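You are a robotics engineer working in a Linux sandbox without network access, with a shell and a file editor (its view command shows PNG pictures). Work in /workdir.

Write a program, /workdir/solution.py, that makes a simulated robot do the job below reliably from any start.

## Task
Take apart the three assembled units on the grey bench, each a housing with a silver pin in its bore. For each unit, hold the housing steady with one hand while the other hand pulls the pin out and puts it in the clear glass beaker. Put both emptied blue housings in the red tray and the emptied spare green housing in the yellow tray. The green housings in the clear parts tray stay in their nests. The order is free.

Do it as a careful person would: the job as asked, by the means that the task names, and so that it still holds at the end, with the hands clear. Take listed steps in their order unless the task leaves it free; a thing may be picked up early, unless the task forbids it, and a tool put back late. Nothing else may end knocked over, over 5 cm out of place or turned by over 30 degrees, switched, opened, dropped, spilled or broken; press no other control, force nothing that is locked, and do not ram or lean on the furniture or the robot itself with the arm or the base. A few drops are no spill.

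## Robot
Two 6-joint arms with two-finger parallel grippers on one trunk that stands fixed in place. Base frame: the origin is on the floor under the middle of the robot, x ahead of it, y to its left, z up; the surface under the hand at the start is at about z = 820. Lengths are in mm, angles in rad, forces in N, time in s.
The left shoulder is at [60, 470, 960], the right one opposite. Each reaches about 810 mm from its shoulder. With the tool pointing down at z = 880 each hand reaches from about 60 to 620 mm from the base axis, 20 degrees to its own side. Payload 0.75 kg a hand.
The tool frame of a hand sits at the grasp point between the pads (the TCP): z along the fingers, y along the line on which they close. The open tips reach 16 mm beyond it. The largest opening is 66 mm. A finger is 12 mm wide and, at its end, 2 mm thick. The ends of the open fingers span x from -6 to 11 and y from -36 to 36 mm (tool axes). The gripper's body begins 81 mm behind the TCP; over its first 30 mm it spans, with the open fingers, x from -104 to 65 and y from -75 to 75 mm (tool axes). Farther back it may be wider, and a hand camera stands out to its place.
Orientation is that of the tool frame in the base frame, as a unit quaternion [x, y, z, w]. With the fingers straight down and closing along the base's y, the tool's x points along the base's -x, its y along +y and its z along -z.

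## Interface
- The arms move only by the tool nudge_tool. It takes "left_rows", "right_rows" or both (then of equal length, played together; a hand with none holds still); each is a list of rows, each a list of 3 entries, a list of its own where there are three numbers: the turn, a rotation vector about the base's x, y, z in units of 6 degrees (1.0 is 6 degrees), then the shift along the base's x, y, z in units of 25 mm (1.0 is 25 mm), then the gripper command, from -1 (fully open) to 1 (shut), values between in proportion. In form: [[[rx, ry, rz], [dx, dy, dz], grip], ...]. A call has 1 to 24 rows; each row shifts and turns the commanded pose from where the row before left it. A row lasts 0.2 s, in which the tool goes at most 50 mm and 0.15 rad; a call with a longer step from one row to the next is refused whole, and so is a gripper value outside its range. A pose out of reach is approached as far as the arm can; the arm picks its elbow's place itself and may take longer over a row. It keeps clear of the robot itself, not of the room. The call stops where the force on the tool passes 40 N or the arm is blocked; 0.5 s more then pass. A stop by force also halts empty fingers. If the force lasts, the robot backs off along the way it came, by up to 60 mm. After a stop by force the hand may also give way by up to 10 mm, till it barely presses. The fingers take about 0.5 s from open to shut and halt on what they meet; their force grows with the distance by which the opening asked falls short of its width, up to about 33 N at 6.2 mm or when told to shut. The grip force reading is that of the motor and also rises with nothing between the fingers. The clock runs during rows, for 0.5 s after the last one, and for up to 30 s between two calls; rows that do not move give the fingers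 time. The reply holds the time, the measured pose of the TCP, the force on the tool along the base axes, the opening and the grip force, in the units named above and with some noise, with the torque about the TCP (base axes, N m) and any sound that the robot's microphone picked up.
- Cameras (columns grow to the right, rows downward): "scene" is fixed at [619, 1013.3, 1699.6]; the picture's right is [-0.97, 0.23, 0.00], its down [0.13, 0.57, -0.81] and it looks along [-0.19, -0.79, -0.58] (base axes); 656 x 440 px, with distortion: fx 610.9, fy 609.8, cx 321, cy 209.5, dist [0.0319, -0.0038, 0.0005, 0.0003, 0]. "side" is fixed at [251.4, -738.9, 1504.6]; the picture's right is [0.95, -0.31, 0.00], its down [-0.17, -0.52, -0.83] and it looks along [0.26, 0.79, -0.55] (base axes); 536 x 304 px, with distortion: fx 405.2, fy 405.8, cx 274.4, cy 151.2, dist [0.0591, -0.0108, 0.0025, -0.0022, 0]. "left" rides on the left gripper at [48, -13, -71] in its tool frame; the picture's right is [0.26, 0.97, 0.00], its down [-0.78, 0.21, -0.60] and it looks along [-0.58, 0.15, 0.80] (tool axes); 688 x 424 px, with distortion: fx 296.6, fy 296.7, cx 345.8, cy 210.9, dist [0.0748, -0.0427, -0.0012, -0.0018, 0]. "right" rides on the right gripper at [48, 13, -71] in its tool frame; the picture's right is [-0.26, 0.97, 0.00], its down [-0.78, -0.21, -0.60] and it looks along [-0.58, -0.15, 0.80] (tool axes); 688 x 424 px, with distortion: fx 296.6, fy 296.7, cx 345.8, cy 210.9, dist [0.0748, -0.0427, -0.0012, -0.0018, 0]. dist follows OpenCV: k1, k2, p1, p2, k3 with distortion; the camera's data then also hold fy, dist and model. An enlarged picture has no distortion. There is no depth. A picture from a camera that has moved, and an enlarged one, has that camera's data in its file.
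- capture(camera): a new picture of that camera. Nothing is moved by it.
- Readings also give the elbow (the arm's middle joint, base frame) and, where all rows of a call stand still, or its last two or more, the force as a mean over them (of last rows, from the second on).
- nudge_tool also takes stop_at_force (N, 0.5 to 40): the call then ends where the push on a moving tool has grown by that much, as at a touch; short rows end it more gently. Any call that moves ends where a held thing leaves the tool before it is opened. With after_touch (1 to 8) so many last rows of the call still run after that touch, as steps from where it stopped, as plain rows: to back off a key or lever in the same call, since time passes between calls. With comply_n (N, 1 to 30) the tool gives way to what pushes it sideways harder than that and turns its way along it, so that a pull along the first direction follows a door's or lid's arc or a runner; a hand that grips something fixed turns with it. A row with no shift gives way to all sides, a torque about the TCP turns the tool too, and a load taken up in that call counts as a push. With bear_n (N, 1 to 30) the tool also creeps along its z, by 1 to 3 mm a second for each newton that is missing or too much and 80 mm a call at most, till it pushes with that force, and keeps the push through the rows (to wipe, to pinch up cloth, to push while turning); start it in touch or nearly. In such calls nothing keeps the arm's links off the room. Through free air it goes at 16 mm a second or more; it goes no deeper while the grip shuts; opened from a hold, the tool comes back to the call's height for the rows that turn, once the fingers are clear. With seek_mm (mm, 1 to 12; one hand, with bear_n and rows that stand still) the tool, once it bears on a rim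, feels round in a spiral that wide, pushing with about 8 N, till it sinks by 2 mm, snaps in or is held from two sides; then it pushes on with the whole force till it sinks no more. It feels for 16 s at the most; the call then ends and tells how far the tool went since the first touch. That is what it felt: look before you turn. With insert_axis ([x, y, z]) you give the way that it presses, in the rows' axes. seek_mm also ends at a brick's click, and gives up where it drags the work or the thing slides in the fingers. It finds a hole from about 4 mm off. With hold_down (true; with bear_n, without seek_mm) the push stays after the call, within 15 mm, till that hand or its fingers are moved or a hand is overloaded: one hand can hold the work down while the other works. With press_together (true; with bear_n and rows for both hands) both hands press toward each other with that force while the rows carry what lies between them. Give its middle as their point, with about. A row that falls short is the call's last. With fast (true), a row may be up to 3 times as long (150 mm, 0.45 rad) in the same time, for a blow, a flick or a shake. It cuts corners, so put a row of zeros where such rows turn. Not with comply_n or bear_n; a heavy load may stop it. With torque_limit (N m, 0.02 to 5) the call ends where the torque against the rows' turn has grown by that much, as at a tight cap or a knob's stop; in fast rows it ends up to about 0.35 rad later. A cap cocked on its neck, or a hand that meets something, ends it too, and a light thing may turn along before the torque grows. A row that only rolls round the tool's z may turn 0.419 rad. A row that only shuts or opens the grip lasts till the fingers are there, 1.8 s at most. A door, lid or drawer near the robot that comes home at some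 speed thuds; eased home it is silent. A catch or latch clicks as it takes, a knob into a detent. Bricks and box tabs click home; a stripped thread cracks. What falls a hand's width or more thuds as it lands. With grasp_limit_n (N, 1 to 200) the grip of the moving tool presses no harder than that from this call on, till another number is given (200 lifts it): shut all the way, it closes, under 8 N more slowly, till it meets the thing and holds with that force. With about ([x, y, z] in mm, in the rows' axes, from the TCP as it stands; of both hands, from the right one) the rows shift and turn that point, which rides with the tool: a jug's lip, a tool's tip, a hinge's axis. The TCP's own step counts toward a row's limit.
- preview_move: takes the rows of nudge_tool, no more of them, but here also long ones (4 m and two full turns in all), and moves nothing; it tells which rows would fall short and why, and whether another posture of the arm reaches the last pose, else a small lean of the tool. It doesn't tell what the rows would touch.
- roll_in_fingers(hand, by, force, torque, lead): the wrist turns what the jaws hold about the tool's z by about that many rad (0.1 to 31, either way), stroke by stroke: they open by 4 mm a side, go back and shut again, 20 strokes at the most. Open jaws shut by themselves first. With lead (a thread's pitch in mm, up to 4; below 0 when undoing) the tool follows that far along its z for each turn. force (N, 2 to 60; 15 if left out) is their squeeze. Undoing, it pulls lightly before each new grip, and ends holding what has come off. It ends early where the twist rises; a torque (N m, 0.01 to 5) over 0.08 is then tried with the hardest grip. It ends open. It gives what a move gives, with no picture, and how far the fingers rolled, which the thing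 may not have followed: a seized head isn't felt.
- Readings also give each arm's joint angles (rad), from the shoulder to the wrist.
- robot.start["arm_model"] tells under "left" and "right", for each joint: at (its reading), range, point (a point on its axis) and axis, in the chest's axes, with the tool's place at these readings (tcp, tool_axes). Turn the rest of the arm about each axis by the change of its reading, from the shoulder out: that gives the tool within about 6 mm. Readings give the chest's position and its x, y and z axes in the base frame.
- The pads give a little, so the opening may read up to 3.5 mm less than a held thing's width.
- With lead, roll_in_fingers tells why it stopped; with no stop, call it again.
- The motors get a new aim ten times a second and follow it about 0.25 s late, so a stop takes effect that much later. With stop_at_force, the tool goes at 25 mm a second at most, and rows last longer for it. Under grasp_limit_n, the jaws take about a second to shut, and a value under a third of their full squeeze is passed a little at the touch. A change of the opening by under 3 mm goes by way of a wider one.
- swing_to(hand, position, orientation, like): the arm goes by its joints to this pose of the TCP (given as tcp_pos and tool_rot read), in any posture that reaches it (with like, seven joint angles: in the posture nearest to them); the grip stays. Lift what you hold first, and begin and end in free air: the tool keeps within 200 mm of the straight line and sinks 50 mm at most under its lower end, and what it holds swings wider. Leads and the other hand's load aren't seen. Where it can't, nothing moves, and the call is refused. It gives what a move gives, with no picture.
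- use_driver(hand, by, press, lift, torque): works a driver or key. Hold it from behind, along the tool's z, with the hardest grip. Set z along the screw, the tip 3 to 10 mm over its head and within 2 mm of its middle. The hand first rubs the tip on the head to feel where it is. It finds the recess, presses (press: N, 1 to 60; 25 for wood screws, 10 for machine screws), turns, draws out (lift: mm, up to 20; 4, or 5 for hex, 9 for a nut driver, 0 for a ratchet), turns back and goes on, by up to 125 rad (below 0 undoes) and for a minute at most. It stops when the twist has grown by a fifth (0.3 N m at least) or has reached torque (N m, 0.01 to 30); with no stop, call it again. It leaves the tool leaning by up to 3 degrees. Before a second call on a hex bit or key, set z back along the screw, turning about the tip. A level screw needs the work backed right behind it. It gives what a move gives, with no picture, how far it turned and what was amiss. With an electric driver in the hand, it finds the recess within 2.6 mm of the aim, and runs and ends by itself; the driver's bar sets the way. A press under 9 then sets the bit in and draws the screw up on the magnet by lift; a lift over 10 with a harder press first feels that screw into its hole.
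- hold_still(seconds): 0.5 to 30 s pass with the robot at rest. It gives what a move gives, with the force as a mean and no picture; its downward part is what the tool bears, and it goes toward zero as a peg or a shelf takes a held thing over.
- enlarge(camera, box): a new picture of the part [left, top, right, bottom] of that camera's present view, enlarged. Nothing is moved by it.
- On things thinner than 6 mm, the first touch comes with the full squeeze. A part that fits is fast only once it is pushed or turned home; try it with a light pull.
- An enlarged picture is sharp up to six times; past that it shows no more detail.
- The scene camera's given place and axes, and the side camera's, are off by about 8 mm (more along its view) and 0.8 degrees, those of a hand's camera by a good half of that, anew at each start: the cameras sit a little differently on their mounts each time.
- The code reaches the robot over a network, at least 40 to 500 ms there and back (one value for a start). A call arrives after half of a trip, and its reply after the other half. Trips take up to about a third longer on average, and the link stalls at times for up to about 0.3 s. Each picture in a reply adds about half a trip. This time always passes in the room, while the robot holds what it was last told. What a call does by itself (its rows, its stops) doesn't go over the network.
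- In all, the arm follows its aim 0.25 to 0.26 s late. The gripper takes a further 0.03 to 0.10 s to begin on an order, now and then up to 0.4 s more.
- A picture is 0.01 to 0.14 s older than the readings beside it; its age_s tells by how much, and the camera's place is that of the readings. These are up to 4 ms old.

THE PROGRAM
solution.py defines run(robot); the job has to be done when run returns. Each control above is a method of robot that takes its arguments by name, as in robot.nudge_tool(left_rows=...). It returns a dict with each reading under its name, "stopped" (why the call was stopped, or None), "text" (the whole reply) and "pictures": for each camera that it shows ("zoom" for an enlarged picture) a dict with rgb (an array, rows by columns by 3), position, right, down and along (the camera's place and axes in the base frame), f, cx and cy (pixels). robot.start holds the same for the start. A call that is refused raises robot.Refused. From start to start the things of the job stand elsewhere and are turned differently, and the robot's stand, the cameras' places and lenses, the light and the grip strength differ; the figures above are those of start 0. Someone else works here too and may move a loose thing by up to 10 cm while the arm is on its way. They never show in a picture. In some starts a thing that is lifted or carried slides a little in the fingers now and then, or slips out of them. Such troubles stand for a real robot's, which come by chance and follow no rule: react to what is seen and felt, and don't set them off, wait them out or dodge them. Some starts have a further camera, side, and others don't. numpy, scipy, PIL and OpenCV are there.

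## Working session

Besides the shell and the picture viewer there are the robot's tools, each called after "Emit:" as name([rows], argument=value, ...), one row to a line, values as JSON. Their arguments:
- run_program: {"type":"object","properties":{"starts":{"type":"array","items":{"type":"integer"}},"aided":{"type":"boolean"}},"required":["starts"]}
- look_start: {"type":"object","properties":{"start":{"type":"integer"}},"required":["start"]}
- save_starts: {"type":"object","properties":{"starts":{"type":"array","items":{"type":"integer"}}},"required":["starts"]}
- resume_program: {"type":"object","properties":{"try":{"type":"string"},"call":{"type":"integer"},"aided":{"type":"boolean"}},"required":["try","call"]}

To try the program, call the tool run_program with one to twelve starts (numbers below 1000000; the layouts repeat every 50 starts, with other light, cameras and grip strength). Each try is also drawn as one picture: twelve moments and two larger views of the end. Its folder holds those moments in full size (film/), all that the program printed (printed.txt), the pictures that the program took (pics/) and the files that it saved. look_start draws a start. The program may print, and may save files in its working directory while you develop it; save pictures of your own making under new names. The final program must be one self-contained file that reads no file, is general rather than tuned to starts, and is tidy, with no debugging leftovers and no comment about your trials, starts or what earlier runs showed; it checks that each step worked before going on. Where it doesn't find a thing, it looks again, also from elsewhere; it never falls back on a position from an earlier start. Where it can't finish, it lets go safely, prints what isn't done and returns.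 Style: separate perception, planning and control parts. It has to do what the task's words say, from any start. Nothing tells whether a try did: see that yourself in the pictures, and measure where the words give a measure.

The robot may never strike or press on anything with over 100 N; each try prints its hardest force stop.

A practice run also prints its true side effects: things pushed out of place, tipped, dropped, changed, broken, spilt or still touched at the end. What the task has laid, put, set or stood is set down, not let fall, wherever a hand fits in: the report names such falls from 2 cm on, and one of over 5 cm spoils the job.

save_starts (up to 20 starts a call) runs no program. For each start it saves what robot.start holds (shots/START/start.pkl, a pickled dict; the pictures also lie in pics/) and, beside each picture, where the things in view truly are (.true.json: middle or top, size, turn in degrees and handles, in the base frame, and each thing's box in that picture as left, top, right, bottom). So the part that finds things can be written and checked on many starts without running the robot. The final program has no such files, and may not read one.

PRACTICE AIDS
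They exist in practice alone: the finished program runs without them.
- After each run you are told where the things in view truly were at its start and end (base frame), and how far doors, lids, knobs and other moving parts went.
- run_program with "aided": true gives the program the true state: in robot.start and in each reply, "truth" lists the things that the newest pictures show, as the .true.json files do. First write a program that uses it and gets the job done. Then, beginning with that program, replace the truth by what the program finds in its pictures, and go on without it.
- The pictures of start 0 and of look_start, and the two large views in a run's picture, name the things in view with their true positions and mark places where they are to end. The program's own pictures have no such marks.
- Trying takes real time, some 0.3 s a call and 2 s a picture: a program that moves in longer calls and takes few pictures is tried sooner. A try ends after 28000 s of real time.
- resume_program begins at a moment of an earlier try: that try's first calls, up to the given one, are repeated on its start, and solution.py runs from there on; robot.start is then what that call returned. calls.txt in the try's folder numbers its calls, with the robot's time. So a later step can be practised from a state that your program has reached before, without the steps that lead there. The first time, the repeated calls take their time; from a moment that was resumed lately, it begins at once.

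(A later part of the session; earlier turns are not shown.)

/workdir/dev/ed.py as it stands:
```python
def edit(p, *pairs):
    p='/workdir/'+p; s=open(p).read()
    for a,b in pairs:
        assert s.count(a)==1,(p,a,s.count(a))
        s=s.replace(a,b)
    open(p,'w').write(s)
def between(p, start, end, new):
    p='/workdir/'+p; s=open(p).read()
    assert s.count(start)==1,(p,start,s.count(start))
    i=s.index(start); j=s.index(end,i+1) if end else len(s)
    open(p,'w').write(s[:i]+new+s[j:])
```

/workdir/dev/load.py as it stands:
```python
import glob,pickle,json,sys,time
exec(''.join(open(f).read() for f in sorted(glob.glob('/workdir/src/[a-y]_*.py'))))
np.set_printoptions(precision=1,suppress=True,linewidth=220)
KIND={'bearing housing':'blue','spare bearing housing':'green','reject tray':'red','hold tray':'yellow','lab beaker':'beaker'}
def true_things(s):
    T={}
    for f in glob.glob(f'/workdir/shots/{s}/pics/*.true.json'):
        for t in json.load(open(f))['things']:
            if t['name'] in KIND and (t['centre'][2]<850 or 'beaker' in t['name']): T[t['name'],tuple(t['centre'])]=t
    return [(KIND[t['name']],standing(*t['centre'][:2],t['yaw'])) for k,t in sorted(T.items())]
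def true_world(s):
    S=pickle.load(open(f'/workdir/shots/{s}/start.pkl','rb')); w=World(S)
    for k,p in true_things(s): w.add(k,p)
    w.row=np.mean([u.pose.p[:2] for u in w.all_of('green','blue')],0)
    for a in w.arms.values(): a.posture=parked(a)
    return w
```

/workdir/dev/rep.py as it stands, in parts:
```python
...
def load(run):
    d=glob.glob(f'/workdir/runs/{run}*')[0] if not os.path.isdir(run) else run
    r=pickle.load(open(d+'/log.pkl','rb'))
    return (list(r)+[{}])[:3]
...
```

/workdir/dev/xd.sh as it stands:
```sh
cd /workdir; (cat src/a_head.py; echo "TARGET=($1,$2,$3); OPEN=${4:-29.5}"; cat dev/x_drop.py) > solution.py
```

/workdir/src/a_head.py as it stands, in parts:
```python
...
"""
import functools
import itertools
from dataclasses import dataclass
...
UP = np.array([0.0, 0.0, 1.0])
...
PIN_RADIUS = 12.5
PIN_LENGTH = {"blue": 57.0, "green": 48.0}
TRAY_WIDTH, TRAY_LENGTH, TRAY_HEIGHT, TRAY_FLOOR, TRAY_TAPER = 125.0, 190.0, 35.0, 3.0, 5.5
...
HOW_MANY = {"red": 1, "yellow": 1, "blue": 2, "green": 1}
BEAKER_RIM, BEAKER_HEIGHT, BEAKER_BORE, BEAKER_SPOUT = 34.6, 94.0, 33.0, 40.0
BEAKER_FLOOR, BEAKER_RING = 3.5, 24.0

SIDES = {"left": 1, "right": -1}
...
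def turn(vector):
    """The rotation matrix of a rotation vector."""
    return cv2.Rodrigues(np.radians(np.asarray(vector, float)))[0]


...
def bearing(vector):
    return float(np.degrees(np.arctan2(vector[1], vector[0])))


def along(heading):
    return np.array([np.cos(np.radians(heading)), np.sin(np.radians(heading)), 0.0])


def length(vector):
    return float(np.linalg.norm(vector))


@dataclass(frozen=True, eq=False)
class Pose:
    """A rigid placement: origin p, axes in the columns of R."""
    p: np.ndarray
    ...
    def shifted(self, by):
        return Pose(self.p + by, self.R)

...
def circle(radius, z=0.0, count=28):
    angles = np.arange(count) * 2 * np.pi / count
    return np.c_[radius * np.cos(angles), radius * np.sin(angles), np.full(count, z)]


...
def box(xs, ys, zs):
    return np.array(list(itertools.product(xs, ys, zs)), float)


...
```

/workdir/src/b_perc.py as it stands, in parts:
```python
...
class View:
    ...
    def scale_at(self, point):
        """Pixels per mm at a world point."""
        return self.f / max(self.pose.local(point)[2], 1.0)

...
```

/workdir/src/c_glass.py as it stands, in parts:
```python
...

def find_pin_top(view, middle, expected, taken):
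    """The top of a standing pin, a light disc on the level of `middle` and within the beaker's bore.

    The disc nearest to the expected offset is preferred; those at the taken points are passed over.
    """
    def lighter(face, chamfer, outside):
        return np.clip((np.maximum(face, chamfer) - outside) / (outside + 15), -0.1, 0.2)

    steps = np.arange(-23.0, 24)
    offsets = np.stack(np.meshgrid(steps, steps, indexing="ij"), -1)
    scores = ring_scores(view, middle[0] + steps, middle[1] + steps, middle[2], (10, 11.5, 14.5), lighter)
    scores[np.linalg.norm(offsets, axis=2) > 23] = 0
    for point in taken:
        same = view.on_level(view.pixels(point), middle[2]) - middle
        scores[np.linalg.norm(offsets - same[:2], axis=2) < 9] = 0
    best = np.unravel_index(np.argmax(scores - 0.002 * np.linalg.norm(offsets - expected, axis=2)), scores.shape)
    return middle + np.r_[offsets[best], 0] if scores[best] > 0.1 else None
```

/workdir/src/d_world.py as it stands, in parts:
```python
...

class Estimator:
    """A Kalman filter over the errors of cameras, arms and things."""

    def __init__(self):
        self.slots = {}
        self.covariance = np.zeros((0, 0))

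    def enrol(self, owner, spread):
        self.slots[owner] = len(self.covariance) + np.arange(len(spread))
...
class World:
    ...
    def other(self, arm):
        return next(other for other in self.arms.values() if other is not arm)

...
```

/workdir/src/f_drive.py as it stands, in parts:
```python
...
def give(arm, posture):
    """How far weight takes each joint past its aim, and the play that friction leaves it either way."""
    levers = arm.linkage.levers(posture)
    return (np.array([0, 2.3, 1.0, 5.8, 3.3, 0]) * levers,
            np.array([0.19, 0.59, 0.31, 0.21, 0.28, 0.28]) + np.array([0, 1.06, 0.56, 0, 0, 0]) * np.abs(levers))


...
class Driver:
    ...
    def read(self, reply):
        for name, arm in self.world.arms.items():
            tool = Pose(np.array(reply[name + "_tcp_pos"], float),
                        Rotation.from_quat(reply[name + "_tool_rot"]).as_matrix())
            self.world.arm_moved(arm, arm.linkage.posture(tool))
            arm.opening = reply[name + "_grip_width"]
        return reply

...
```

```bash
cd /workdir && cat dev/pinf.py && cat dev/t_pin.py && cat dev/mkcu.py && cat src/b_perc.py
```

```text
def unit_vectors(vectors):
    return vectors / np.maximum(np.linalg.norm(vectors, axis=-1, keepdims=True), 1e-9)


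def pin_outlines(pins, size, eye):
    """Two polylines for each pin (middle, axis) as seen from a point: its near end, and its sides and far end."""
    middles, axes = pins[:, None, :3], pins[:, None, 3:]
    rays = middles - eye
    axes = axes * np.where((axes * rays).sum(2, keepdims=True) > 0, -1, 1)
    sideways = unit_vectors(np.cross(axes, rays))
    frames = np.concatenate([sideways, np.cross(sideways, axes), axes], 1)
    ring, flank = circle(PIN_RADIUS - 0.6, size / 2, 20), np.linspace(size / 2 - 2, 2 - size / 2, 8)
    far = circle(PIN_RADIUS - 0.3, 0.5 - size / 2, 16)[15:8:-1]
    rest = np.vstack([np.c_[np.tile([PIN_RADIUS, 0], (8, 1)), flank], far, np.c_[np.tile([-PIN_RADIUS, 0], (8, 1)), flank[::-1]]])
    return [middles + line.astype(np.float32) @ frames for line in (np.vstack([ring, ring[:1]]), rest)]


class EdgeMap:
    """The direction and strength of a view's edges, for scoring where a pin might be."""

    def __init__(self, view, point):
        self.view, self.pose, self.scale = view, view.pose, view.scale_at(point)
        sigma = max(0.7, SIG * self.scale)
        light = np.log(view.image + 25)
        down, right = (ndimage.gaussian_filter(light, (sigma, sigma, 0), order=order) * sigma for order in ((1, 0, 0), (0, 1, 0)))
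        square = np.mean((right + 1j * down) ** 2, 2)
        self.field = square / (np.abs(square) + G0 ** 2)
        self.open = ~view.nearly_hidden

    def explain(self, points, width=None):
        mask = np.zeros(self.open.shape, np.uint8)
        pixels = np.round(self.view.pixels(points, self.pose)).astype(np.int32)
        if width is None:
            cv2.fillConvexPoly(mask, cv2.convexHull(pixels), 1)
            cv2.polylines(mask, [cv2.convexHull(pixels)], True, 1, int(2.5 * self.scale) + 1)
        else:
            cv2.polylines(mask, [pixels], True, 1, int(width * self.scale) + 1)
        self.open &= mask == 0

    def blur(self, tolerance):
        field = ndimage.gaussian_filter(self.field * self.open, tolerance * self.scale) if tolerance else self.field * self.open
        self.padded = np.pad(self.open, 1)
        self.blurred = np.pad(field * (1 + tolerance * GAIN), 1)

    def scores(self, pins, size):
        """The evidence along each pin's outline; stretches that fall together count once."""
        facing = np.abs((unit_vectors(pins[:, :3] - self.pose.p) * pins[:, 3:]).sum(1))
        shares = WEND * np.minimum(1, 0.3 + 1.5 * facing), np.minimum(1, 4 * (1 - facing))
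        total = 0
        for line, share in zip(pin_outlines(pins, size, self.pose.p), shares):
            pixels = self.view.pixels(line, self.pose)
            steps = np.diff(pixels[..., 0] + 1j * pixels[..., 1])
            x, y = np.moveaxis(np.clip((pixels[:, 1:] + pixels[:, :-1]) / 2 + 1.5, 0, self.view.size + 1).astype(int), 2, 0)
            spans = np.abs(steps) + 1e-9
            total += share * (-(self.blurred[y, x] * steps.conj() ** 2).real / spans - BIAS * spans * self.padded[y, x]).sum(1)
        return total / self.scale / 200


def best_pin(maps, size, guesses, penalty, random):
    """The pin that fits the edges best, refined from the most promising guesses, and its score."""
    def rate(pins):
        return np.concatenate([np.mean([edges.scores(part, size) for edges in maps], 0) - penalty(part)
                               for part in np.array_split(pins, len(pins) // 8000 + 1)])

    pins = guesses
    for keep, tolerance, spreads in ((150, 1.5, (2.5, 1.5)), (30, 0.7, (1.5, 1.0, 0.7)), (6, 0, (1.5, 1.0, 0.6, 0.4, 0.3))):
        for edges in maps:
            edges.blur(tolerance)
        pins = pins[np.argsort(-rate(pins))[:keep]]
        for spread in spreads:
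            count = 6000 // keep
            noise = random.normal(0, spread, (len(pins), count, 6)) * [1, 1, 1, 0.03, 0.03, 0.03] * (random.random((len(pins), count, 1)))
            noise[..., :3] += random.normal(0, spread, (len(pins), count, 1)) * unit_vectors(pins[:, None, :3] - maps[0].pose.p)
            noise[:, 0] = 0
            trials = pins[:, None] + noise
            trials[..., 3:] = unit_vectors(trials[..., 3:])
            rates = rate(trials.reshape(-1, 6)).reshape(len(pins), -1)
            pins = trials[np.arange(len(pins)), rates.argmax(1)]
    best = rates.max(1).argmax()
    return pins[best], rates.max()


def pin_bounds(pins, size):
    """Each pin's lowest level, and its greatest distance from the z axis below the rim."""
    middles, axes = pins[:, :3], pins[:, 3:]
    lowest = middles[:, 2] - size / 2 * np.abs(axes[:, 2]) - PIN_RADIUS * np.hypot(axes[:, 0], axes[:, 1])
    widest = 0
    for sign in (-1, 1):
        end = middles + sign * (size / 2 - 1) * axes
        outward = unit_vectors(end * [1, 1, 0])
        edge = end + PIN_RADIUS * unit_vectors(outward - axes * (outward * axes).sum(1, keepdims=True))
        widest = np.maximum(widest, np.hypot(edge[:, 0], edge[:, 1]) - 0.6 * np.maximum(0, edge[:, 2] - BEAKER_HEIGHT))
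    return lowest, widest


def overlap(pins, size, other, other_size):
    """Roughly how deep each pin lies in another."""
    steps = np.linspace(-1, 1, 4)[:, None]
    own = pins[:, None, :3] + steps * (size / 2 - PIN_RADIUS) * pins[:, None, 3:] - other[:3]
    nearest = np.clip(own @ other[3:], PIN_RADIUS - other_size / 2, other_size / 2 - PIN_RADIUS)[..., None] * other[3:]
    return 2 * PIN_RADIUS - np.linalg.norm(own - nearest, axis=2).min(1)


def pins_in_beaker(views, beaker, colours):
    random, found, colours = np.random.default_rng(0), [], list(colours)
    maps = [EdgeMap(view, beaker.p) for view in views]
    origin = np.r_[beaker.p, 0, 0, 0]
    for edges in maps:
        edges.explain(beaker.place(RIM), 4.5)
    while colours:
        results = []
        for colour in set(colours):
            size = PIN_LENGTH[colour]

            def penalty(pins):
                lowest, widest = pin_bounds(pins - origin, size)
                wrong = [BEAKER_FLOOR - lowest, widest - BEAKER_BORE] + [overlap(pins, size, pin, PIN_LENGTH[c]) for c, pin, _ in found]
                return 0.03 * np.maximum(np.array(wrong) - 1, 0).sum(0) + LOW * (lowest if len(total) > 1 else 8 * lowest) - STAND * np.exp(-(1 - np.abs(pins[:, 5])) / 0.002 - (lowest - BEAKER_FLOOR) ** 2 / 8)
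            total = [0] * (len(found) + len(colours))
            grid = box(np.arange(-21, 22, 1.5), np.arange(-21, 22, 1.5), [BEAKER_FLOOR + size / 2])
            guesses = np.c_[random.uniform([-22, -22, 14], [22, 22, 95], (300000, 3)), unit_vectors(random.normal(size=(300000, 3)) * [1, 1, 1.5])]
            lowest, widest = pin_bounds(guesses, size)
            guesses[:, 2] -= np.where(lowest < 12, lowest - BEAKER_FLOOR, 0)
            guesses = guesses[(widest < BEAKER_BORE + 2) & (lowest < (12 if len(total) == 1 else 65))][:NG]
            guesses = np.vstack([np.c_[grid, np.tile(UP, (len(grid), 1))], guesses]) + origin
            pin, score = best_pin(maps, size, guesses, penalty, random)
            results.append((colour, pin, score))
        colour, pin, score = max(results, key=lambda result: result[2])
        colours.remove(colour); found.append((colour, pin, score))
        for edges in maps:
            edges.explain(np.vstack(pin_outlines(pin[None], PIN_LENGTH[colour], edges.pose.p), ).reshape(-1, 3) if 0 else np.concatenate(pin_outlines(pin[None], PIN_LENGTH[colour], edges.pose.p), 1)[0])
    return found
SIG,G0,GAIN,WEND,LOW,NG=0.35,0.012,0.5,1.6,0.001,50000
BIAS,STAND=0.2,0.1
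exec(open('/workdir/dev/rep.py').read())
if os.environ.get('OLD','1')=='1': exec(open('/workdir/dev/pinf.py').read())
exec(os.environ.get('SET',''))
D=pickle.load(open('/workdir/dev/cu.pkl','rb')); ims=[]; BI=[]; bad=0; n=0
class Cam:
    errors=None
    def __init__(s,p): s.p=p
    def viewpoint(s,v,e): return s.p
for k in eval(sys.argv[1]):
    o=D[k]; v=View(dict(o['pic'],rgb=cv2.imdecode(o['pic']['rgb'],1)),Cam(Pose(*o['cam']))); t0=time.time()
    B=standing(*o['own'][:2],0,o['own'][2]); F=pins_in_beaker([v],B,o['cols'])
    errs=[min(length(p[:3]-B.p-t[1]) for c,p,s in F) for t in o['true']]
    u=unit_vectors((B.p-v.pose.p)*[1,1,0]); el=np.degrees(np.arcsin(unit_vectors(v.pose.p-B.p)[2]))
    for t in o['true']:
        for c,p,s in F:
            if t[2]==0 and length(p[:3]-B.p-t[1])<7 and (c=='green')==(t[0]=='s'): BI.append(((p[:3]-B.p-t[1])@u,(p[:3]-B.p-t[1])@np.cross(UP,u),p[2]-B.p[2]-t[1][2],(o['beaker']-o['own'])@u,el))
    wrong=any(e>5 for e in errs); bad+=wrong; n+=1
    if wrong or len(sys.argv)>2:
        print(k,o['name'],f'{time.time()-t0:.0f}s',[f"{c[0]}{(p[:3]-B.p).round().astype(int)} t{np.degrees(np.arccos(abs(p[5]))):.0f} {s:.2f}" for c,p,s in F],'true',[f'{t[0]}{t[1].astype(int)} t{t[2]}' for t in o['true']],np.round(errs))
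        im=canvas(v)
        for c,p,s in F:
            for l in pin_outlines(p[None],PIN_LENGTH[c],v.pose.p): poly(im,v.pixels(l[0]),(0,255,0) if c=='green' else (255,128,0),hull=False)
        h,w=im.shape[:2]; im=cv2.resize(im[h//8:-h//8,w//2-h*3//10:w//2+h*3//10],(250,312),interpolation=cv2.INTER_AREA); cv2.putText(im,str(k),(3,14),0,0.5,(0,255,255),1); ims.append(im)
BI=np.array(BI); print(BI.mean(0),BI.std(0)); print('bad',bad,'of',n)
if ims: mosaic(ims[:18],6,os.environ.get('OUT','/workdir/dev/m.png'))
# collect beaker close-ups with truth
exec(open('/workdir/dev/rep.py').read())
VERBOSE=False
out=[]
for d in sorted(sum([glob.glob(f'/workdir/runs/{r}*') for r in sys.argv[1:]],[])):
    try: start,log,snap=load(d)
    except Exception: continue
    START[0]=start; last=None
    for i,(name,kw,e) in enumerate(log,1):
        if name!='enlarge' or not isinstance(e,dict): continue
        j=max(k for k in snap if k<i)
        cols=[p[0] for p in snap[j].get('dropped',[])]
        if not cols: continue
        T=e.get('truth') or []
        B=[t for t in T if t['name']=='lab beaker']
        if not B: continue
        B=np.array(B[0]['centre'][:2]+[820.])+2*along(B[0]['yaw'])
        P=[(t['name'][0],np.array(t['centre'])-B,t['tilt'],t['yaw']) for t in T if 'pin' in t['name'] and length((np.array(t['centre'])-B)[:2])<36]
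        key=(len(cols),tuple(sorted((int(p[1][2])//6,int(p[2])//10) for p in P)),kw['camera'])
        if key==last: continue
        last=key
        w,_=restore(start,log,snap,j); v=view_at(w,log,i); b=w.the('beaker'); w.follow_beaker(v,b)
        if b.measured_in is not v: w.follow_beaker(v,b)
        if b.measured_in is not v: print('unmeasured',d[-11:],i); continue
        s=sight_rim(v,b.pose,4,[0.3,0.3,1e-3,5,5,1e-3])
        out.append(dict(own=s.pose.p if s else b.pose.p,name=f'{d[-11:]} {i}'.strip('/'),pic=dict(log[i-1][2]['pictures']['zoom']),cam=(v.pose.p,v.pose.R),beaker=b.pose.p,cols=cols,true=P,side='side' in start['pictures']))
pickle.dump(out,open('/workdir/dev/cu.pkl','wb')); print(len(out),np.mean([o['side'] for o in out]))
# ======================================================================================
# Perception: pictures
# ======================================================================================

NEAREST = 12.0  # what is closer to a camera's plane than this is out of its field
GRAIN = {"housing": 0.17, "tray": 0.5, "beaker": 0.35}  # how closely outlines keep to their models


class View:
    """A white-balanced picture, its lens, and the camera model that tells where it was taken."""

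    def __init__(self, picture, camera):
        self.camera = camera
        self.posture = None  # of the arm that carries the camera
        self.image = white_balanced(picture["rgb"])
        self.size = np.array(self.image.shape[1::-1])
        self.f = picture["f"]
        self.lens = np.array([[self.f, 0, picture["cx"]],
                              [0, picture.get("fy", self.f), picture["cy"]], [0, 0, 1.0]])
        self.distortion = np.array(picture.get("dist", np.zeros(5)), float)
        axes = np.array([picture["right"], picture["down"], picture["along"]], float).T
        self.stated = Pose(np.array(picture["position"], float), Rotation.from_matrix(axes).as_matrix())
        self.brightness = self.image.max(2)
        black = (self.brightness < 88) & (self.brightness - self.image.min(2) < 8 + 0.15 * self.brightness)
        self.hidden = self.nearly_hidden = np.zeros(black.shape, bool)
        self.hide(ndimage.binary_opening(black, np.ones((7, 7))))  # the robot is nearly black

    def hide(self, mask):
        self.hidden = self.hidden | mask
        self.nearly_hidden = ndimage.binary_dilation(self.hidden, iterations=4)

    def covered_by(self, parts):
        """The mask of convex parts that are given in the camera's frame."""
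        mask = np.zeros(self.hidden.shape, np.uint8)
        for part in parts:
            edges = np.linspace(part[:, None], part[None], 7).reshape(-1, 3) if len(part) < 30 else part
            outline = silhouette(edges) * np.diag(self.lens)[:2] + self.lens[:2, 2]
            cv2.fillConvexPoly(mask, np.round(outline).astype(np.int32), 1)
        return mask > 0

    @property
    def pose(self):
        return self.camera.viewpoint(self, self.camera.errors)

    def pixels(self, points, pose=None):
        """Where world points appear; those behind the camera or far outside its field at -1e4."""
        local = (pose or self.pose).local(points)
        flat = local[..., :2] / np.maximum(local[..., 2:], 1e-3)
        x, y = flat[..., 0], flat[..., 1]
        square = x * x + y * y
        k1, k2, p1, p2, k3 = self.distortion
        radial = 1 + square * (k1 + square * (k2 + square * k3))
        bent = np.stack([x * radial + 2 * p1 * x * y + p2 * (square + 2 * x * x),
                         y * radial + p1 * (square + 2 * y * y) + 2 * p2 * x * y], -1)
        return np.where(square[..., None] < 2.2, bent * np.diag(self.lens)[:2] + self.lens[:2, 2], -1e4)

    def flatten(self, pixels):
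        """Pixels as undistorted coordinates on the plane one unit before the camera."""
        pixels = np.asarray(pixels, float).reshape(-1, 1, 2)
        return cv2.undistortPoints(pixels, self.lens, self.distortion).reshape(-1, 2)

    def on_level(self, pixel, z):
        """Where the ray of a pixel meets the level z."""
        pose = self.pose
        ray = pose.R @ np.r_[self.flatten(pixel)[0], 1.0]
        return pose.p + ray * (z - pose.p[2]) / min(ray[2], -1e-3)

    def scale_at(self, point):
        """Pixels per mm at a world point."""
        return self.f / max(self.pose.local(point)[2], 1.0)

    def shows(self, pixels):
        """Which of these pixels lie in the picture and are not hidden by the robot or its load."""
        inside = ((pixels > 1) & (pixels < self.size - 2)).all(-1)
        return inside & (sample(self.nearly_hidden, pixels) < 0.5)


def white_balanced(rgb):
    """The picture scaled so that its grey parts, mostly the bench, are (150, 150, 150)."""
    image = np.asarray(rgb, np.float32)
    few = image[::4, ::4].reshape(-1, 3)
    high, low = few.max(1), few.min(1)
    grey = few[(high > 75) & (high < 240) & (high - low < 0.33 * high)]
    return image * (150 / np.median(grey, 0)) if len(grey) > 100 else image


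def sample(picture, pixels):
    """Bilinear values of a one-channel picture; zero outside it."""
    return ndimage.map_coordinates(picture, [pixels[..., 1], pixels[..., 0]], np.float32, order=1)


def colour_score(image, colour):
    """Positive on things of this colour; it passes zero at their edge."""
    red, green, blue = np.moveaxis(image, -1, 0)
    if colour == "blue":
        return blue - 1.3 * np.maximum(red, green) - 8
    if colour == "green":
        return np.minimum(green - 1.45 * red - 12, 3 * (green - blue) + 10)
    if colour == "red":
        return red - 1.5 * np.maximum(green, blue) - 8
    return np.minimum(red, 1.15 * green) - 1.6 * blue - 8


def edge_of(mask, score):
    """The sub-pixel points on the mask's border at which the score passes zero."""
    points = []
    for dy, dx in ((1, 0), (0, 1)):
        height, width = mask.shape[0] - dy, mask.shape[1] - dx
        first, second = score[:height, :width], score[dy:, dx:]
        y, x = np.nonzero((mask[:height, :width] != mask[dy:, dx:]) & (first * second < 0))
        share = first[y, x] / (first[y, x] - second[y, x])
        points.append(np.c_[x + dx * share, y + dy * share])
    return np.vstack(points)


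def thinned(points, count):
    return points[np.linspace(0, len(points) - 1, min(count, len(points))).astype(int)]


def convex_outline(flat):
    return flat[cv2.convexHull((flat * 1000).astype(np.float32), returnPoints=False).ravel()]


def silhouette(points):
    """The convex outline of points in a camera's frame, on the plane one unit before it."""
    points = points[points[:, 2] > min(NEAREST, np.median(points[:, 2]))]
    return convex_outline(points[:, :2] / np.maximum(points[:, 2:], 1.0))


def outside_by(outline, points):
    """The signed distance of points from a convex outline."""
    edges = np.roll(outline, -1, 0) - outline
    normals = edges[:, ::-1] * [1, -1] / np.maximum(np.hypot(*edges.T), 1e-12)[:, None]
    return (points @ normals.T - (normals * outline).sum(1)).max(1)


@dataclass(eq=False)
class Blob:
    middle: np.ndarray
    area: int
    edge: np.ndarray  # flattened, without the stretches that the robot or the border cuts


def find_blobs(view, colour):
    score = colour_score(view.image, colour)
    labels, _ = ndimage.label(ndimage.binary_closing(score > 0) | (score > 0))
    blobs = []
    for label, window in enumerate(ndimage.find_objects(labels), 1):
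        window = tuple(slice(max(0, span.start - 2), span.stop + 2) for span in window)
        mask = labels[window] == label
        if mask.sum() < 60:
            continue
        corner = np.array([window[1].start, window[0].start])
        framed = np.pad(mask, 1)
        framed[0] = corner[1] == 0  # a hole that the picture's top cuts is still a hole
        mask = ndimage.binary_fill_holes(framed)[1:-1, 1:-1]
        edge = edge_of(mask, score[window]) + corner
        edge = edge[view.shows(edge)]
        if len(edge) >= 24:
            blobs.append(Blob(np.argwhere(mask).mean(0)[::-1] + corner, int(mask.sum()), view.flatten(edge)))
    return blobs


class Sighting:
    """The pose at which the silhouette of some convex parts fits edge points of one view.

    Points that an occluder, a convex part given in the same frame, may explain are left out.
    """

    def __init__(self, view, parts, edge, pose, occluder=None, grain=GRAIN["housing"]):
        self.view, self.parts, self.occluder, self.pose = view, parts, occluder, pose
        self.camera = view.pose
        self.edge = self.used = thinned(edge, 160)
        self.distance = length(pose.p - self.camera.p)
        self.noise = max(0.4 / view.f, grain / self.distance)
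        self.swell = 0.0  # blur makes a whole outline a little too wide or too narrow

    def misfit(self, pose, swell):
        relative = self.camera.inverse() @ pose
        gaps = [outside_by(silhouette(relative.place(part)), self.used) for part in self.parts]
        return np.min(gaps, 0) / self.noise - swell

    def gaps(self):
        """How far each edge point lies outside the outline, in mm."""
        return self.misfit(self.pose, self.swell) * self.noise * self.distance

    def refine(self, spread, errors, rounds=5):
        """Fit within the spread of (turn, shift), allowing for each of these errors (mm) in turn.

        While the error is large, only the outermost points count: labels and shadows leave edges inside.
        """
        start, change = self.pose, np.zeros(7)
        outermost = outside_by(convex_outline(self.edge), self.edge) > -1.5 / self.distance
        for error in errors:
            usable = outermost | (error == 0)
            if self.occluder is not None:
                outline = silhouette(self.camera.local(self.pose.place(self.occluder)))
                usable &= outside_by(outline, self.edge) > 3 * self.noise
            self.used = self.edge[usable] if usable.sum() > 12 else self.edge
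            scale = max(1.5, error / self.distance / self.noise)
            change = solve(lambda x: self.misfit(start.varied(x[1:]), x[0]), np.r_[1.0, spread],
                           [scale], change, rounds)
            self.pose, self.swell = start.varied(change[1:]), change[0]
        return self

    @property
    def agreement(self):
        """The share of the edge that lies on the outline."""
        return float(np.mean(np.abs(self.misfit(self.pose, self.swell)) < 2.5))

    @property
    def spill(self):
        """The share of the edge that lies outside the outline, which no shadow or label explains."""
        return float(np.mean(self.misfit(self.pose, self.swell) > 4))

    @property
    def coverage(self):
        """The share of the whole outline that the edge confirms."""
        outline = silhouette(self.camera.local(self.pose.place(np.vstack(self.parts))))
        offsets = self.used[np.abs(self.misfit(self.pose, self.swell)) < 2.5] - outline.mean(0)
        offsets = offsets @ np.linalg.inv(np.linalg.cholesky(np.cov(outline.T) + 1e-12 * np.eye(2))).T
        sectors = np.bincount(np.floor(np.arctan2(*offsets.T) / np.pi * 8).astype(int) % 16, minlength=16)
        return float(np.mean(sectors >= 2))

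    @property
    def convincing(self):
        return self.coverage > 0.5 and self.agreement > 0.5 and self.spill < 0.15

    def as_measurement(self):
        """(W, b) such that W @ change + b is the fit's whitened misfit for a change of the pose."""
        misfit, jacobian = slopes(lambda x: self.misfit(self.pose.varied(x[1:]), x[0]),
                                  np.r_[self.swell, np.zeros(6)])
        rows = np.c_[jacobian, misfit] * np.sqrt(robust_weights(misfit, 1.5))[:, None]
        triangle = np.linalg.qr(np.vstack([rows, np.r_[1.0, np.zeros(6), self.swell]]), "r")
        return triangle[1:7, 1:7], triangle[1:7, 7]


def fit_blob(view, blob, colour, occluder, spread, level=BENCH):
    """The best fit of an upright housing or tray to a blob, whatever its place and yaw."""
    size = 20 if colour in TRAY_FOR else 60
    x, y, _ = view.on_level(blob.middle, level + size / 2.5)
    fits = [Sighting(view, SOLIDS[colour], blob.edge, standing(x, y, yaw, level), occluder)
            .refine([1e-3, 1e-3, 90, 150, 150, 1e-3], (size, size / 5), rounds=3) for yaw in (0, 45, 90, 135)]
    best = min(fits, key=lambda fit: np.log1p(np.abs(fit.misfit(fit.pose, fit.swell)) / 3).mean())
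    return best.refine([spread[0], spread[1], 90, 150, 150, spread[5]], (size / 5, size / 15, 0))


# ---- The hand cameras' true place on the hands, from the fingers in their pictures ----

def finger_end(sign):
    """The last 35 mm of a fully open finger, in the tool frame."""
    half = FULL_OPENING / 2
    return np.vstack([box((-1.3, 8.7), sign * (half + np.array([0, 1.65])), [TIPS[2]]),
                      box((-13.2, 16.1), sign * (half + np.array([3.1, 15.9])), [TIPS[2] - 35])])


def fit_mount(views, nominal):
    """The camera's pose in the tool frame, and how well it fits, from views with open fingers.

    The fingers stay put while the background changes, so the brightest of several views shows them
    on a light ground.
    """
    view = views[0]
    score = 95 - np.max([other.brightness for other in views], 0)
    labels, _ = ndimage.label(ndimage.binary_opening(score > 0, iterations=2))
    large = np.bincount(labels.ravel()) > 6000
    large[0] = False
    mask = ndimage.binary_dilation(large[labels], iterations=3) & (score > 0)
    edge = edge_of(ndimage.binary_fill_holes(mask), score)
    fingers, tips = [], []
    for sign in (-1, 1):
        end, root = view.pixels(finger_end(sign).reshape(2, 4, 3).mean(1), nominal)
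        near = edge[np.linalg.norm(edge - end, axis=1) < 80]
        if len(near) < 40:
            return nominal, 0.0
        tip = near[np.argmax(near @ (end - root))]
        tips.append((finger_end(sign)[:4].mean(0), tip))
        fingers.append((finger_end(sign),
                        view.flatten(thinned(edge[np.linalg.norm(edge - tip, axis=1) < 90], 150))))

    def tip_misfit(change):
        return np.concatenate([view.pixels(point, nominal.varied(change)) - tip for point, tip in tips]) / 4

    def misfit(change):
        camera = nominal.varied(change)
        return np.concatenate([outside_by(silhouette(camera.local(finger)), points)
                               for finger, points in fingers]) * view.f / 0.3

    spread = [0.3] * 3 + [3.5] * 3
    change = solve(tip_misfit, spread, (10,))
    change = solve(misfit, spread, (20, 6, 2), change, rounds=8)
    return nominal.varied(change), float(np.mean(np.abs(misfit(change)) < 2))
```

```bash
cd /workdir && ls runs | tail -14 && cat dev/rep.py && cat dev/mk.sh dev/tr.sh && grep -n "STOP\|SETBACK" runs/020*67*/trace.txt | head; cat dev/t_plan.py
```

```text
019_start20
019_start21
020_start22
020_start23
020_start24
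020_start25
020_start26
020_start27
020_start28
020_start29
020_start60
020_start61
020_start62
020_start67
"""replay helpers: exec this after load"""
import glob,pickle,json,sys,time,os
exec(''.join(open(f).read() for f in sorted(glob.glob('/workdir/src/[a-z]_*.py'))))
VERBOSE=True
def load(run):
    d=glob.glob(f'/workdir/runs/{run}*')[0] if not os.path.isdir(run) else run
    r=pickle.load(open(d+'/log.pkl','rb'))
    return (list(r)+[{}])[:3]
def pic(e):
    (k,p),=e['pictures'].items()
    return dict(p,rgb=cv2.imdecode(p['rgb'],1))
class Replay:
    """returns the logged replies in order; extra or missing moves are skipped over"""
    class Refused(Exception): pass
    def __init__(s,start,log): s.start=start; s.log=log; s.i=0
    def __getattr__(s,name):
        def call(**kw):
            if name in('capture','enlarge'):
                while s.log[s.i][0] not in('capture','enlarge'): s.i+=1
            elif s.i>=len(s.log) or s.log[s.i][0]!=name: return dict(s.log[s.i-1][2],stopped=None,pictures={})
            n,k,e=s.log[s.i]; s.i+=1
            return dict(e,pictures={k:dict(p,rgb=cv2.imdecode(p['rgb'],1)) for k,p in e['pictures'].items()})
        return call
def nominal(c):
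    S=START[0]; return Pose(np.array(S[c+'_tcp_pos']),Rotation.from_quat(S[c+'_tool_rot']).as_matrix()).inverse()@View(S['pictures'][c],None).stated
START=[None]
def restore(start,log,snap,index):
    START[0]=start
    S=snap[index]; w=World(start)
    for kind,p,R,err,wp,car,slot in S['things']:
        t=w.add(kind,Pose(p,R)); t.errors=err.copy(); t.with_pin=wp; t.carried=car; w.estimator.slots[t]=slot
    for n,(err,mp,mR,post,op) in S['arms'].items():
        a=w.arms[n]; a.errors=err.copy(); a.mount=Pose(mp,mR); a.posture=post; a.opening=op
    for n,e in S['cams'].items(): w.cameras[n].errors=e.copy()
    w.estimator.covariance=S['cov'].copy(); w.row=S['row']
    LOG[:]=log[:index]
    w.dropped=[DroppedPin(*p) for p in S.get('dropped',[])]
    for n,(col,p,R,k) in S.get('loads',{}).items(): w.arms[n].load=Load(col,Pose(p,R),None if k is None else w.things[k])
    if 'loads' not in S:
        for a in w.arms.values():
            if 22<a.opening<25: a.load=Load('blue',hand_pose(48*UP,0,44).inverse())
    return w,view_at(w,log,index)
def view_at(w,log,index):
    name,kw,e=log[index-1]; c=kw['camera']
    if c in SIDES:
        a=w.arms[c]; v=View(pic(e),a); v.posture=a.linkage.posture(v.stated@nominal(c).inverse()); a.hide_fingers(v)
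    else: v=View(pic(e),w.cameras[c])
    v.index=index; return v
def canvas(v,k=1): return cv2.resize(np.clip(v.image,0,255).astype(np.uint8)[...,::-1],None,fx=k,fy=k,interpolation=cv2.INTER_CUBIC).copy()
def poly(im,px,col,k=1,hull=True):
    px=px[(px>-3000).all(1)]
    if len(px)<3: return
    q=(((px+.5)*k-.5)*16).astype(np.int32)
    cv2.polylines(im,[cv2.convexHull(q) if hull else q],True,col,1,cv2.LINE_AA,4)
def overlay(w,v,k=1,im=None):
    im=canvas(v,k) if im is None else im
    cs,_=cv2.findContours(v.hidden.astype(np.uint8),cv2.RETR_LIST,cv2.CHAIN_APPROX_SIMPLE); cv2.drawContours(im,[(c*k).astype(np.int32) for c in cs],-1,(255,200,0),1)
    for t in w.things:
        col=(255,0,255) if t.seen_in is v else (255,255,255)
        parts=[RIM,circle(BEAKER_RING,BEAKER_FLOOR)] if t.kind=='beaker' else SOLIDS[t.kind]+([PIN_SOLID[t.kind]] if t.with_pin else [])
        for part in parts: poly(im,v.pixels(t.pose.place(part)),col,k)
    cv2.putText(im,str(v.index),(3,14),0,0.5,(0,255,255),1)
    return im
def mosaic(ims,n,out='/workdir/dev/m.png',sc=1):
    ims=[cv2.resize(i,None,fx=sc,fy=sc,interpolation=cv2.INTER_AREA) for i in ims]
    h=max(i.shape[0] for i in ims); w=max(i.shape[1] for i in ims)
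    M=np.zeros((h*((len(ims)+n-1)//n),w*n,3),np.uint8)
    for k,i in enumerate(ims): M[k//n*h:k//n*h+i.shape[0],k%n*w:k%n*w+i.shape[1]]=i
    cv2.imwrite(out,M)
#!/bin/bash
# mk.sh [final]
cd /workdir
if [ "$1" = final ]; then cat src/[a-y]_*.py > solution.py; else cat src/[a-z]_*.py > solution.py; fi
python -m py_compile solution.py && rm -rf __pycache__ && wc -l solution.py
#!/bin/bash
# tr.sh run [from] : short trace
awk -v f=${2:-0} '{n=substr($1,2)+0} n>=f || $1 !~ /^\[/' /workdir/runs/$1*/trace.txt | grep -v 'REACH_FOR\|CONFIRM\|~~~\|\^\^\|r = f(\|in g$' | sed -E 's/ \[[-0-9. ]+\] d\[/ [/g; s/  +/ /g; s/\[ /[/g' | cut -c1-${3:-170}
75:[107] SETBACK the left hand did not get to its place
142:[205] STOP stopped in row 8 (left hand): the held thing left the tool; the commanded pose is now the measured one
143:[205] SETBACK the left arm was stopped in row 8 (left hand): the held thing left the tool; the commanded pose is now the measured one
165:[234] STOP stopped in row 8 (left hand): the held thing left the tool; the commanded pose is now the measured one
166:[234] SETBACK the left arm was stopped in row 8 (left hand): the held thing left the tool; the commanded pose is now the measured one
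exec(open('/workdir/dev/load.py').read())
def desc(r,f): 
    g=f@r.stops[-1]; z=g.R[:,2]; return f'{r.arm.name[0].upper()} t{np.degrees(np.arccos(-z[2])):.0f} e{min(r.arm.posture_for(f@p)[2] for p in list(r.stops)+list(r.exits)):.0f}'
for s in eval(sys.argv[1]):
    w=true_world(s); t0=time.time(); B=w.the('beaker').pose.p
    for a in w.arms.values(): a.mount=Pose(np.array([48,-13*a.side,-71.]),Rotation.from_matrix(np.array([[.26*a.side,.97,0],[-.78,.21*a.side,-.6],[-.58,.15*a.side,.8]]).T).as_matrix())
    print(s,'beaker',B[:2],[int(length((B-a.linkage.shoulder)[:2])) for a in w.arms.values()],flush=True)
    for it in range(int(sys.argv[2]) if sys.argv[2:] else 3):
        pp=PartingPlanner(w,free_spots(w)); P=pp.next()
        if not P: print('   STUCK',[(u.kind,u.pose.p[:2]) for u in pp.units],[(k[0],k[1].name,list(v)) for k,v in pp.tilt_costs.items()]); break
        u=P.unit; hold,pull=P.hold,P.pull
        if P.slide: print(f'   slide {u.kind} {u.pose.p[:2]} -> {P.footing.p[:2]} {P.footing.yaw:.0f} {desc(P.slide,u.footing)} {time.time()-t0:.0f}s'); w.put(u,P.footing,NUDGED)
        f=u.footing
        hold.arm.posture=hold.arm.posture_for(f@hold.stops[-1]); hold.arm.opening=48; g=pull.stops[-1].inverse()
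        d2=plan_drop(w,pull.arm,u.kind,g,free_spots(w),True)
        d=plan_drop(w,pull.arm,u.kind,g,free_spots(w),False); u.with_pin=False
        pull.arm.load=Load(u.kind,g); pull.arm.opening=24; L=lookouts(w,pull.arm,d.stops[1],B+94*UP); pull.arm.load=None; hold.arm.posture=parked(hold.arm)
        ft=(d.stops[-1]@g).p; w.dropped.append(DroppedPin(u.kind,16*ft[:2]/length(ft[:2])))
        line=f'   {u.kind:5s} hold {desc(hold,f)} | pull {desc(pull,f)} | drop {desc(d,standing(*B[:2]))} f{ft[2]:.0f} {"" if d2 else "GO"} L{len(L)}'
        if sys.argv[2:]: print(line); continue
        pk=plan_pick_up(w,u)
        if not pk: print(line,' NO PICK'); w.things.remove(u); continue
        g=pk.stops[-1].inverse(); sd=plan_set_down(w,pk.arm,u,g); tf=w.the(TRAY_FOR[u.kind]).footing
        print(line,f'| pick {desc(pk,f)} set {desc(sd,tf)}',flush=True); w.put(u,tf@sd.stops[-1]@g,NUDGED)
```

```bash
cd /workdir && cp -r src dev/src_020 && cat > /tmp/q.py <<'E'
exec(open('/workdir/dev/rep.py').read())
d=glob.glob('/workdir/runs/020*67*')[0]
start,log,snap=load(d)
for i,(n,kw,e) in enumerate(log,1):
    if isinstance(e,dict) and e.get('stopped'):
        for j in (i-1,i,i+1):
            n2,k2,e2=log[j-1]
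            print(j,n2,e2.get('stopped'),e2.get('left_grip_width'),e2.get('right_grip_width'),e2.get('left_tcp_pos'),e2.get('right_tcp_pos'),e2.get('time'))
        print(e['text'][:300])
E
OMP_NUM_THREADS=1 python /tmp/q.py
```

```text
204 nudge_tool None 23.9 47.1 [357.3, 33.7, 873.1] [349.1, 11.9, 830.0] 327.3
205 nudge_tool stopped in row 8 (left hand): the held thing left the tool; the commanded pose is now the measured one 19.2 47.1 [357.9, 32.2, 914.2] [349.6, 11.5, 829.8] 329.8
206 nudge_tool None 46.1 47.1 [358.3, 32.3, 914.4] [349.6, 11.6, 829.9] 330.6
time: 329.8
left_tcp_pos: [357.9, 32.2, 914.2]
left_tool_rot: [0.648, 0.624, -0.314, 0.302]
left_wrist_force: [-3.7, 2.3, 1.8]
left_ft_torque: [0.14, -0.36, 0.29]
left_grip_width: 19.2
left_gripper_force: 0.1
left_joint angles: [0.747, 0.396, 0.0, 1.799, 1.241, 0.681, -1.782]
left_elbow: [182.1, 354
233 nudge_tool None 23.7 46.7 [358.6, 34.5, 876.5] [350.6, 11.2, 829.7] 371.8
234 nudge_tool stopped in row 8 (left hand): the held thing left the tool; the commanded pose is now the measured one 16.1 46.7 [358.6, 33.7, 913.9] [350.7, 11.1, 829.6] 374.2
235 nudge_tool None 45.9 46.7 [358.6, 34.1, 913.4] [350.7, 11.1, 829.7] 375.2
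time: 374.2
left_tcp_pos: [358.6, 33.7, 913.9]
left_tool_rot: [0.636, 0.637, -0.309, 0.308]
left_wrist_force: [-0.2, 0.5, 3.2]
left_ft_torque: [0.02, 0.06, -0.19]
left_grip_width: 16.1
left_gripper_force: 0.1
left_joint angles: [0.752, 0.384, 0.0, 1.822, 1.265, 0.646, -1.78]
left_elbow: [182.8, 354.
```

```bash
cd /workdir && cat > /tmp/e1.py <<'E'
import sys; sys.path.insert(0,'dev')
from ed import *
edit('src/a_head.py',
 ('import functools\n','import collections\nimport functools\n'),
 ('BEAKER_RIM, BEAKER_HEIGHT, BEAKER_BORE, BEAKER_SPOUT = 34.6, 94.0, 33.0, 40.0\nBEAKER_FLOOR, BEAKER_RING = 3.5, 24.0\n',
  'BEAKER_RIM, BEAKER_BORE, BEAKER_SPOUT = 34.6, 31.5, 40.0  # radii\nBEAKER_HEIGHT, BEAKER_FLOOR = 94.0, 3.5\n'),
 ('''def length(vector):
    return float(np.linalg.norm(vector))
''','''def length(vector):
    return float(np.linalg.norm(vector))


def unit_vectors(vectors):
    return vectors / np.maximum(np.linalg.norm(vectors, axis=-1, keepdims=True), 1e-9)
'''))
s=open('src/c_glass.py').read()
s=s[:s.index('def find_pin_top')]+'''# ---- Pins: they mirror what is round them, so only their edges tell where they are ----
# A pin's lie is a row of six numbers: its middle, and the direction of its axis.

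CLEAR_PIN = 0.33  # outlines that score less may be chance


def pin_outlines(lies, size, eye):
    """Two polylines for each lie as seen from a point: the near end, and the flanks with the far end."""
    middles, axes = lies[:, None, :3], lies[:, None, 3:]
    rays = middles - eye
    axes = axes * np.where((axes * rays).sum(2, keepdims=True) > 0, -1, 1)
    sideways = unit_vectors(np.cross(axes, rays))
    frames = np.concatenate([sideways, np.cross(sideways, axes), axes], 1)
    near = circle(PIN_RADIUS - 0.6, size / 2 - 0.8, 20)
    flank = box([PIN_RADIUS], [0], np.linspace(size / 2 - 2, 2 - size / 2, 8))
    far = circle(PIN_RADIUS - 0.3, 0.5 - size / 2, 16)[15:8:-1]
    return [middles + line @ frames
            for line in (np.vstack([near, near[:1]]), np.vstack([flank, far, flank[::-1] * [-1, 1, 1]]))]


class EdgeMap:
    """The direction and clarity of a view's edges, for scoring lies that are given from an origin."""

    def __init__(self, view, origin):
        self.view, self.camera, self.scale = view, view.pose.shifted(-origin), view.scale_at(origin)
        sigma = max(0.7, 0.35 * self.scale)
        down, right = (sigma * ndimage.gaussian_filter(np.log(view.image + 25), (sigma, sigma, 0), order)
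                       for order in ((1, 0, 0), (0, 1, 0)))
        square = np.mean((right + 1j * down) ** 2, 2)  # squared, opposite slopes count alike
        self.field = np.pad(square / (np.abs(square) + 0.012 ** 2), 1)
        self.open = np.pad(~view.nearly_hidden, 1)
        self.blurred = {}

    def explain(self, points, border=2.5, filled=True):
        """Pass over the edges on the outline of something known and, if filled, within it."""
        mask = np.zeros(self.open.shape, np.uint8)
        outline = cv2.convexHull(np.round(self.view.pixels(points, self.camera) + 1).astype(np.int32))
        cv2.polylines(mask, [outline], True, 1, int(border * self.scale) + 1)
        if filled:
            cv2.fillConvexPoly(mask, outline, 1)
        self.open, self.blurred = self.open & (mask == 0), {}

    def scores(self, lies, size, tolerance=0.0):
        """The evidence within a tolerance of each outline; stretches that fall together count once."""
        if tolerance not in self.blurred:
            self.blurred[tolerance] = (1 + tolerance / 2) * ndimage.gaussian_filter(
                self.field * self.open, tolerance * self.scale)
        facing = np.abs((unit_vectors(lies[:, :3] - self.camera.p) * lies[:, 3:]).sum(1))
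        shares = 1.6 * np.minimum(1, 0.3 + 1.5 * facing), np.minimum(1, 4 * (1 - facing))
        total = 0
        for line, share in zip(pin_outlines(lies, size, self.camera.p), shares):
            pixels = self.view.pixels(line, self.camera)
            steps = np.diff(pixels[..., 0] + 1j * pixels[..., 1])
            middles = np.clip((pixels[:, 1:] + pixels[:, :-1]) / 2 + 1.5, 0, self.view.size + 1).astype(int)
            at, spans = (middles[..., 1], middles[..., 0]), np.abs(steps) + 1e-9
            lengthwise = -(self.blurred[tolerance][at] * steps.conj() ** 2).real / spans
            total += share * (lengthwise - 0.2 * spans * self.open[at]).sum(1)
        return total / self.scale / 200


def best_lie(maps, size, guesses, merit):
    """Refine the most promising guesses by their edges and their merit on other grounds.

    Returns the best lie, its rating, and the part of the rating that its edges give.
    """
    def rate(lies, tolerance):
        return np.concatenate([np.mean([edges.scores(part, size, tolerance) for edges in maps], 0) + merit(part)
                               for part in np.array_split(lies, len(lies) // 8000 + 1)])

    random, lies, sight = np.random.default_rng(0), guesses, unit_vectors(maps[0].camera.p)
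    for keep, tolerance, spreads in ((150, 1.5, (2.5, 1.5)), (30, 0.7, (1.5, 1.0, 0.7)),
                                     (6, 0.0, (1.5, 1.0, 0.6, 0.4, 0.3))):
        lies = lies[np.argsort(-rate(lies, tolerance))[:keep]]
        for spread in spreads:
            shape = (len(lies), 6000 // keep)
            noise = random.normal(0, spread, shape + (6,)) * random.random(shape + (1,)) * np.repeat([1, 0.03], 3)
            noise[..., :3] += random.normal(0, spread, shape + (1,)) * sight
            noise[:, 0] = 0
            trials = lies[:, None] + noise
            trials[..., 3:] = unit_vectors(trials[..., 3:])
            ratings = rate(trials.reshape(-1, 6), tolerance).reshape(shape)
            lies = trials[np.arange(len(lies)), ratings.argmax(1)]
    best = lies[[ratings.max(1).argmax()]]
    return best[0], ratings.max(), ratings.max() - merit(best)[0]


def lowest_levels(lies, size):
    return lies[:, 2] - size / 2 * np.abs(lies[:, 5]) - PIN_RADIUS * np.hypot(lies[:, 3], lies[:, 4])


def depths_in_wall(lies, size):
    """How deep each lie, given from the beaker's foot, is in its wall."""
    ends = lies[:, None, :3] + np.array([[1 - size / 2], [size / 2 - 1]]) * lies[:, None, 3:]
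    outward, axes = unit_vectors(ends * [1, 1, 0]), lies[:, None, 3:]
    edges = ends + PIN_RADIUS * unit_vectors(outward - axes * (outward * axes).sum(2, keepdims=True))
    above = np.maximum(0, edges[..., 2] - BEAKER_HEIGHT)
    return (np.hypot(edges[..., 0], edges[..., 1]) - 0.6 * above).max(1) - BEAKER_BORE


def depths_in_pin(lies, size, other):
    """Roughly how deep each lie is in another pin."""
    steps = np.linspace(-1, 1, 4)[:, None] * (size / 2 - PIN_RADIUS)
    own, half = lies[:, None, :3] + steps * lies[:, None, 3:] - other.lie[:3], other.size / 2 - PIN_RADIUS
    nearest = np.clip(own @ other.lie[3:], -half, half)[..., None] * other.lie[3:]
    return 2 * PIN_RADIUS - np.linalg.norm(own - nearest, axis=2).min(1)


def lies_on_grid(reach, step, level, axis):
    steps = np.arange(-reach, reach + 0.1, step)
    return np.pad(box(steps, steps, [level]), ((0, 0), (0, 3))) + np.r_[0, 0, 0, axis]


@functools.lru_cache(maxsize=None)
def lies_in_beaker(size, highest):
    """Lies of all kinds that the beaker has room for, with their lowest point below some level."""
    random = np.random.default_rng(0)
    lies = np.c_[random.uniform([-22, -22, 14], [22, 22, 95], (300000, 3)),
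                 unit_vectors(random.normal(size=(300000, 3)) * [1, 1, 1.5])]
    lowest = lowest_levels(lies, size)
    lies[:, 2] -= np.where(lowest < 12, lowest - BEAKER_FLOOR, 0)
    return np.vstack([lies_on_grid(21, 1.5, BEAKER_FLOOR + size / 2, UP),
                      lies[(depths_in_wall(lies, size) < 3) & (lowest < highest)][:50000]])


def fit_in_beaker(maps, candidates, settled, alone):
    """The best lie for one of some like pins beside those already settled; see best_lie."""
    size, former = candidates[0].size, np.array([pin.lie for pin in candidates])

    def merit(lies):
        height = lowest_levels(lies, size) - BEAKER_FLOOR
        depths = [-height, depths_in_wall(lies, size)] + [depths_in_pin(lies, size, pin) for pin in settled]
        standing_up = np.exp((np.abs(lies[:, 5]) - 1) / 0.002 - height ** 2 / 8)
        unmoved = np.exp(-np.square(lies[:, None, :3] - former[:, :3]).sum(2) / 50
                         + (np.abs(lies[:, 3:] @ former[:, 3:].T) - 1) / 0.03).max(1)
        return (0.1 * standing_up + 0.15 * unmoved - (0.008 if alone else 0.001) * height
                - 0.03 * np.maximum(np.array(depths) - 1.5, 0).sum(0))

    return best_lie(maps, size, np.vstack([former, lies_in_beaker(size, 12 if alone else 65)]), merit)


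def fit_on_bench(maps, size, reach):
    """The best lie for a pin that rests on the bench or a tray's floor within reach of the maps' origin."""
    def merit(lies):
        return -0.03 * np.maximum(np.abs(lowest_levels(lies, size) - TRAY_FLOOR / 2) - 2, 0)

    guesses = [lies_on_grid(reach, 3.0, PIN_RADIUS, along(heading)) for heading in range(0, 180, 12)]
    return best_lie(maps, size, np.vstack(guesses + [lies_on_grid(reach, 2.0, size / 2, UP)]), merit)


'''
open('src/c_glass.py','w').write(s)

P='src/d_world.py'
between(P,'''@dataclass(eq=False)
class DroppedPin:''','class Estimator:','''@dataclass(eq=False)
class Pin:
    """A pin that is neither in a bore nor in a hand. While in the beaker, its lie is given from its foot."""
    colour: str
    lie: np.ndarray
    seen: bool = False  # since it left the hand

    @property
    def size(self):
        return PIN_LENGTH[self.colour]

    def pose(self, end=1):
        """The frame at one of its ends whose z runs along it and whose y is level."""
        axis = end * self.lie[3:]
        axes = turn([0, 0, bearing(axis)]) @ turn([0, np.degrees(np.arccos(np.clip(axis[2], -1, 1))), 0])
        return Pose(self.lie[:3] - self.size / 2 * axis, axes)


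''')
print(open(P).read().count('class Estimator:'))
E
python /tmp/e1.py; cat dev/ed.py; sed -n '/class Pin:/,/class Estimator/p' src/d_world.py | tail -8
```

```text
1
def edit(p, *pairs):
    p='/workdir/'+p; s=open(p).read()
    for a,b in pairs:
        assert s.count(a)==1,(p,a,s.count(a))
        s=s.replace(a,b)
    open(p,'w').write(s)
def between(p, start, end, new):
    p='/workdir/'+p; s=open(p).read()
    assert s.count(start)==1,(p,start,s.count(start))
    i=s.index(start); j=s.index(end,i+1) if end else len(s)
    open(p,'w').write(s[:i]+new+s[j:])
    def pose(self, end=1):
        """The frame at one of its ends whose z runs along it and whose y is level."""
        axis = end * self.lie[3:]
        axes = turn([0, 0, bearing(axis)]) @ turn([0, np.degrees(np.arccos(np.clip(axis[2], -1, 1))), 0])
        return Pose(self.lie[:3] - self.size / 2 * axis, axes)


class Estimator:
```

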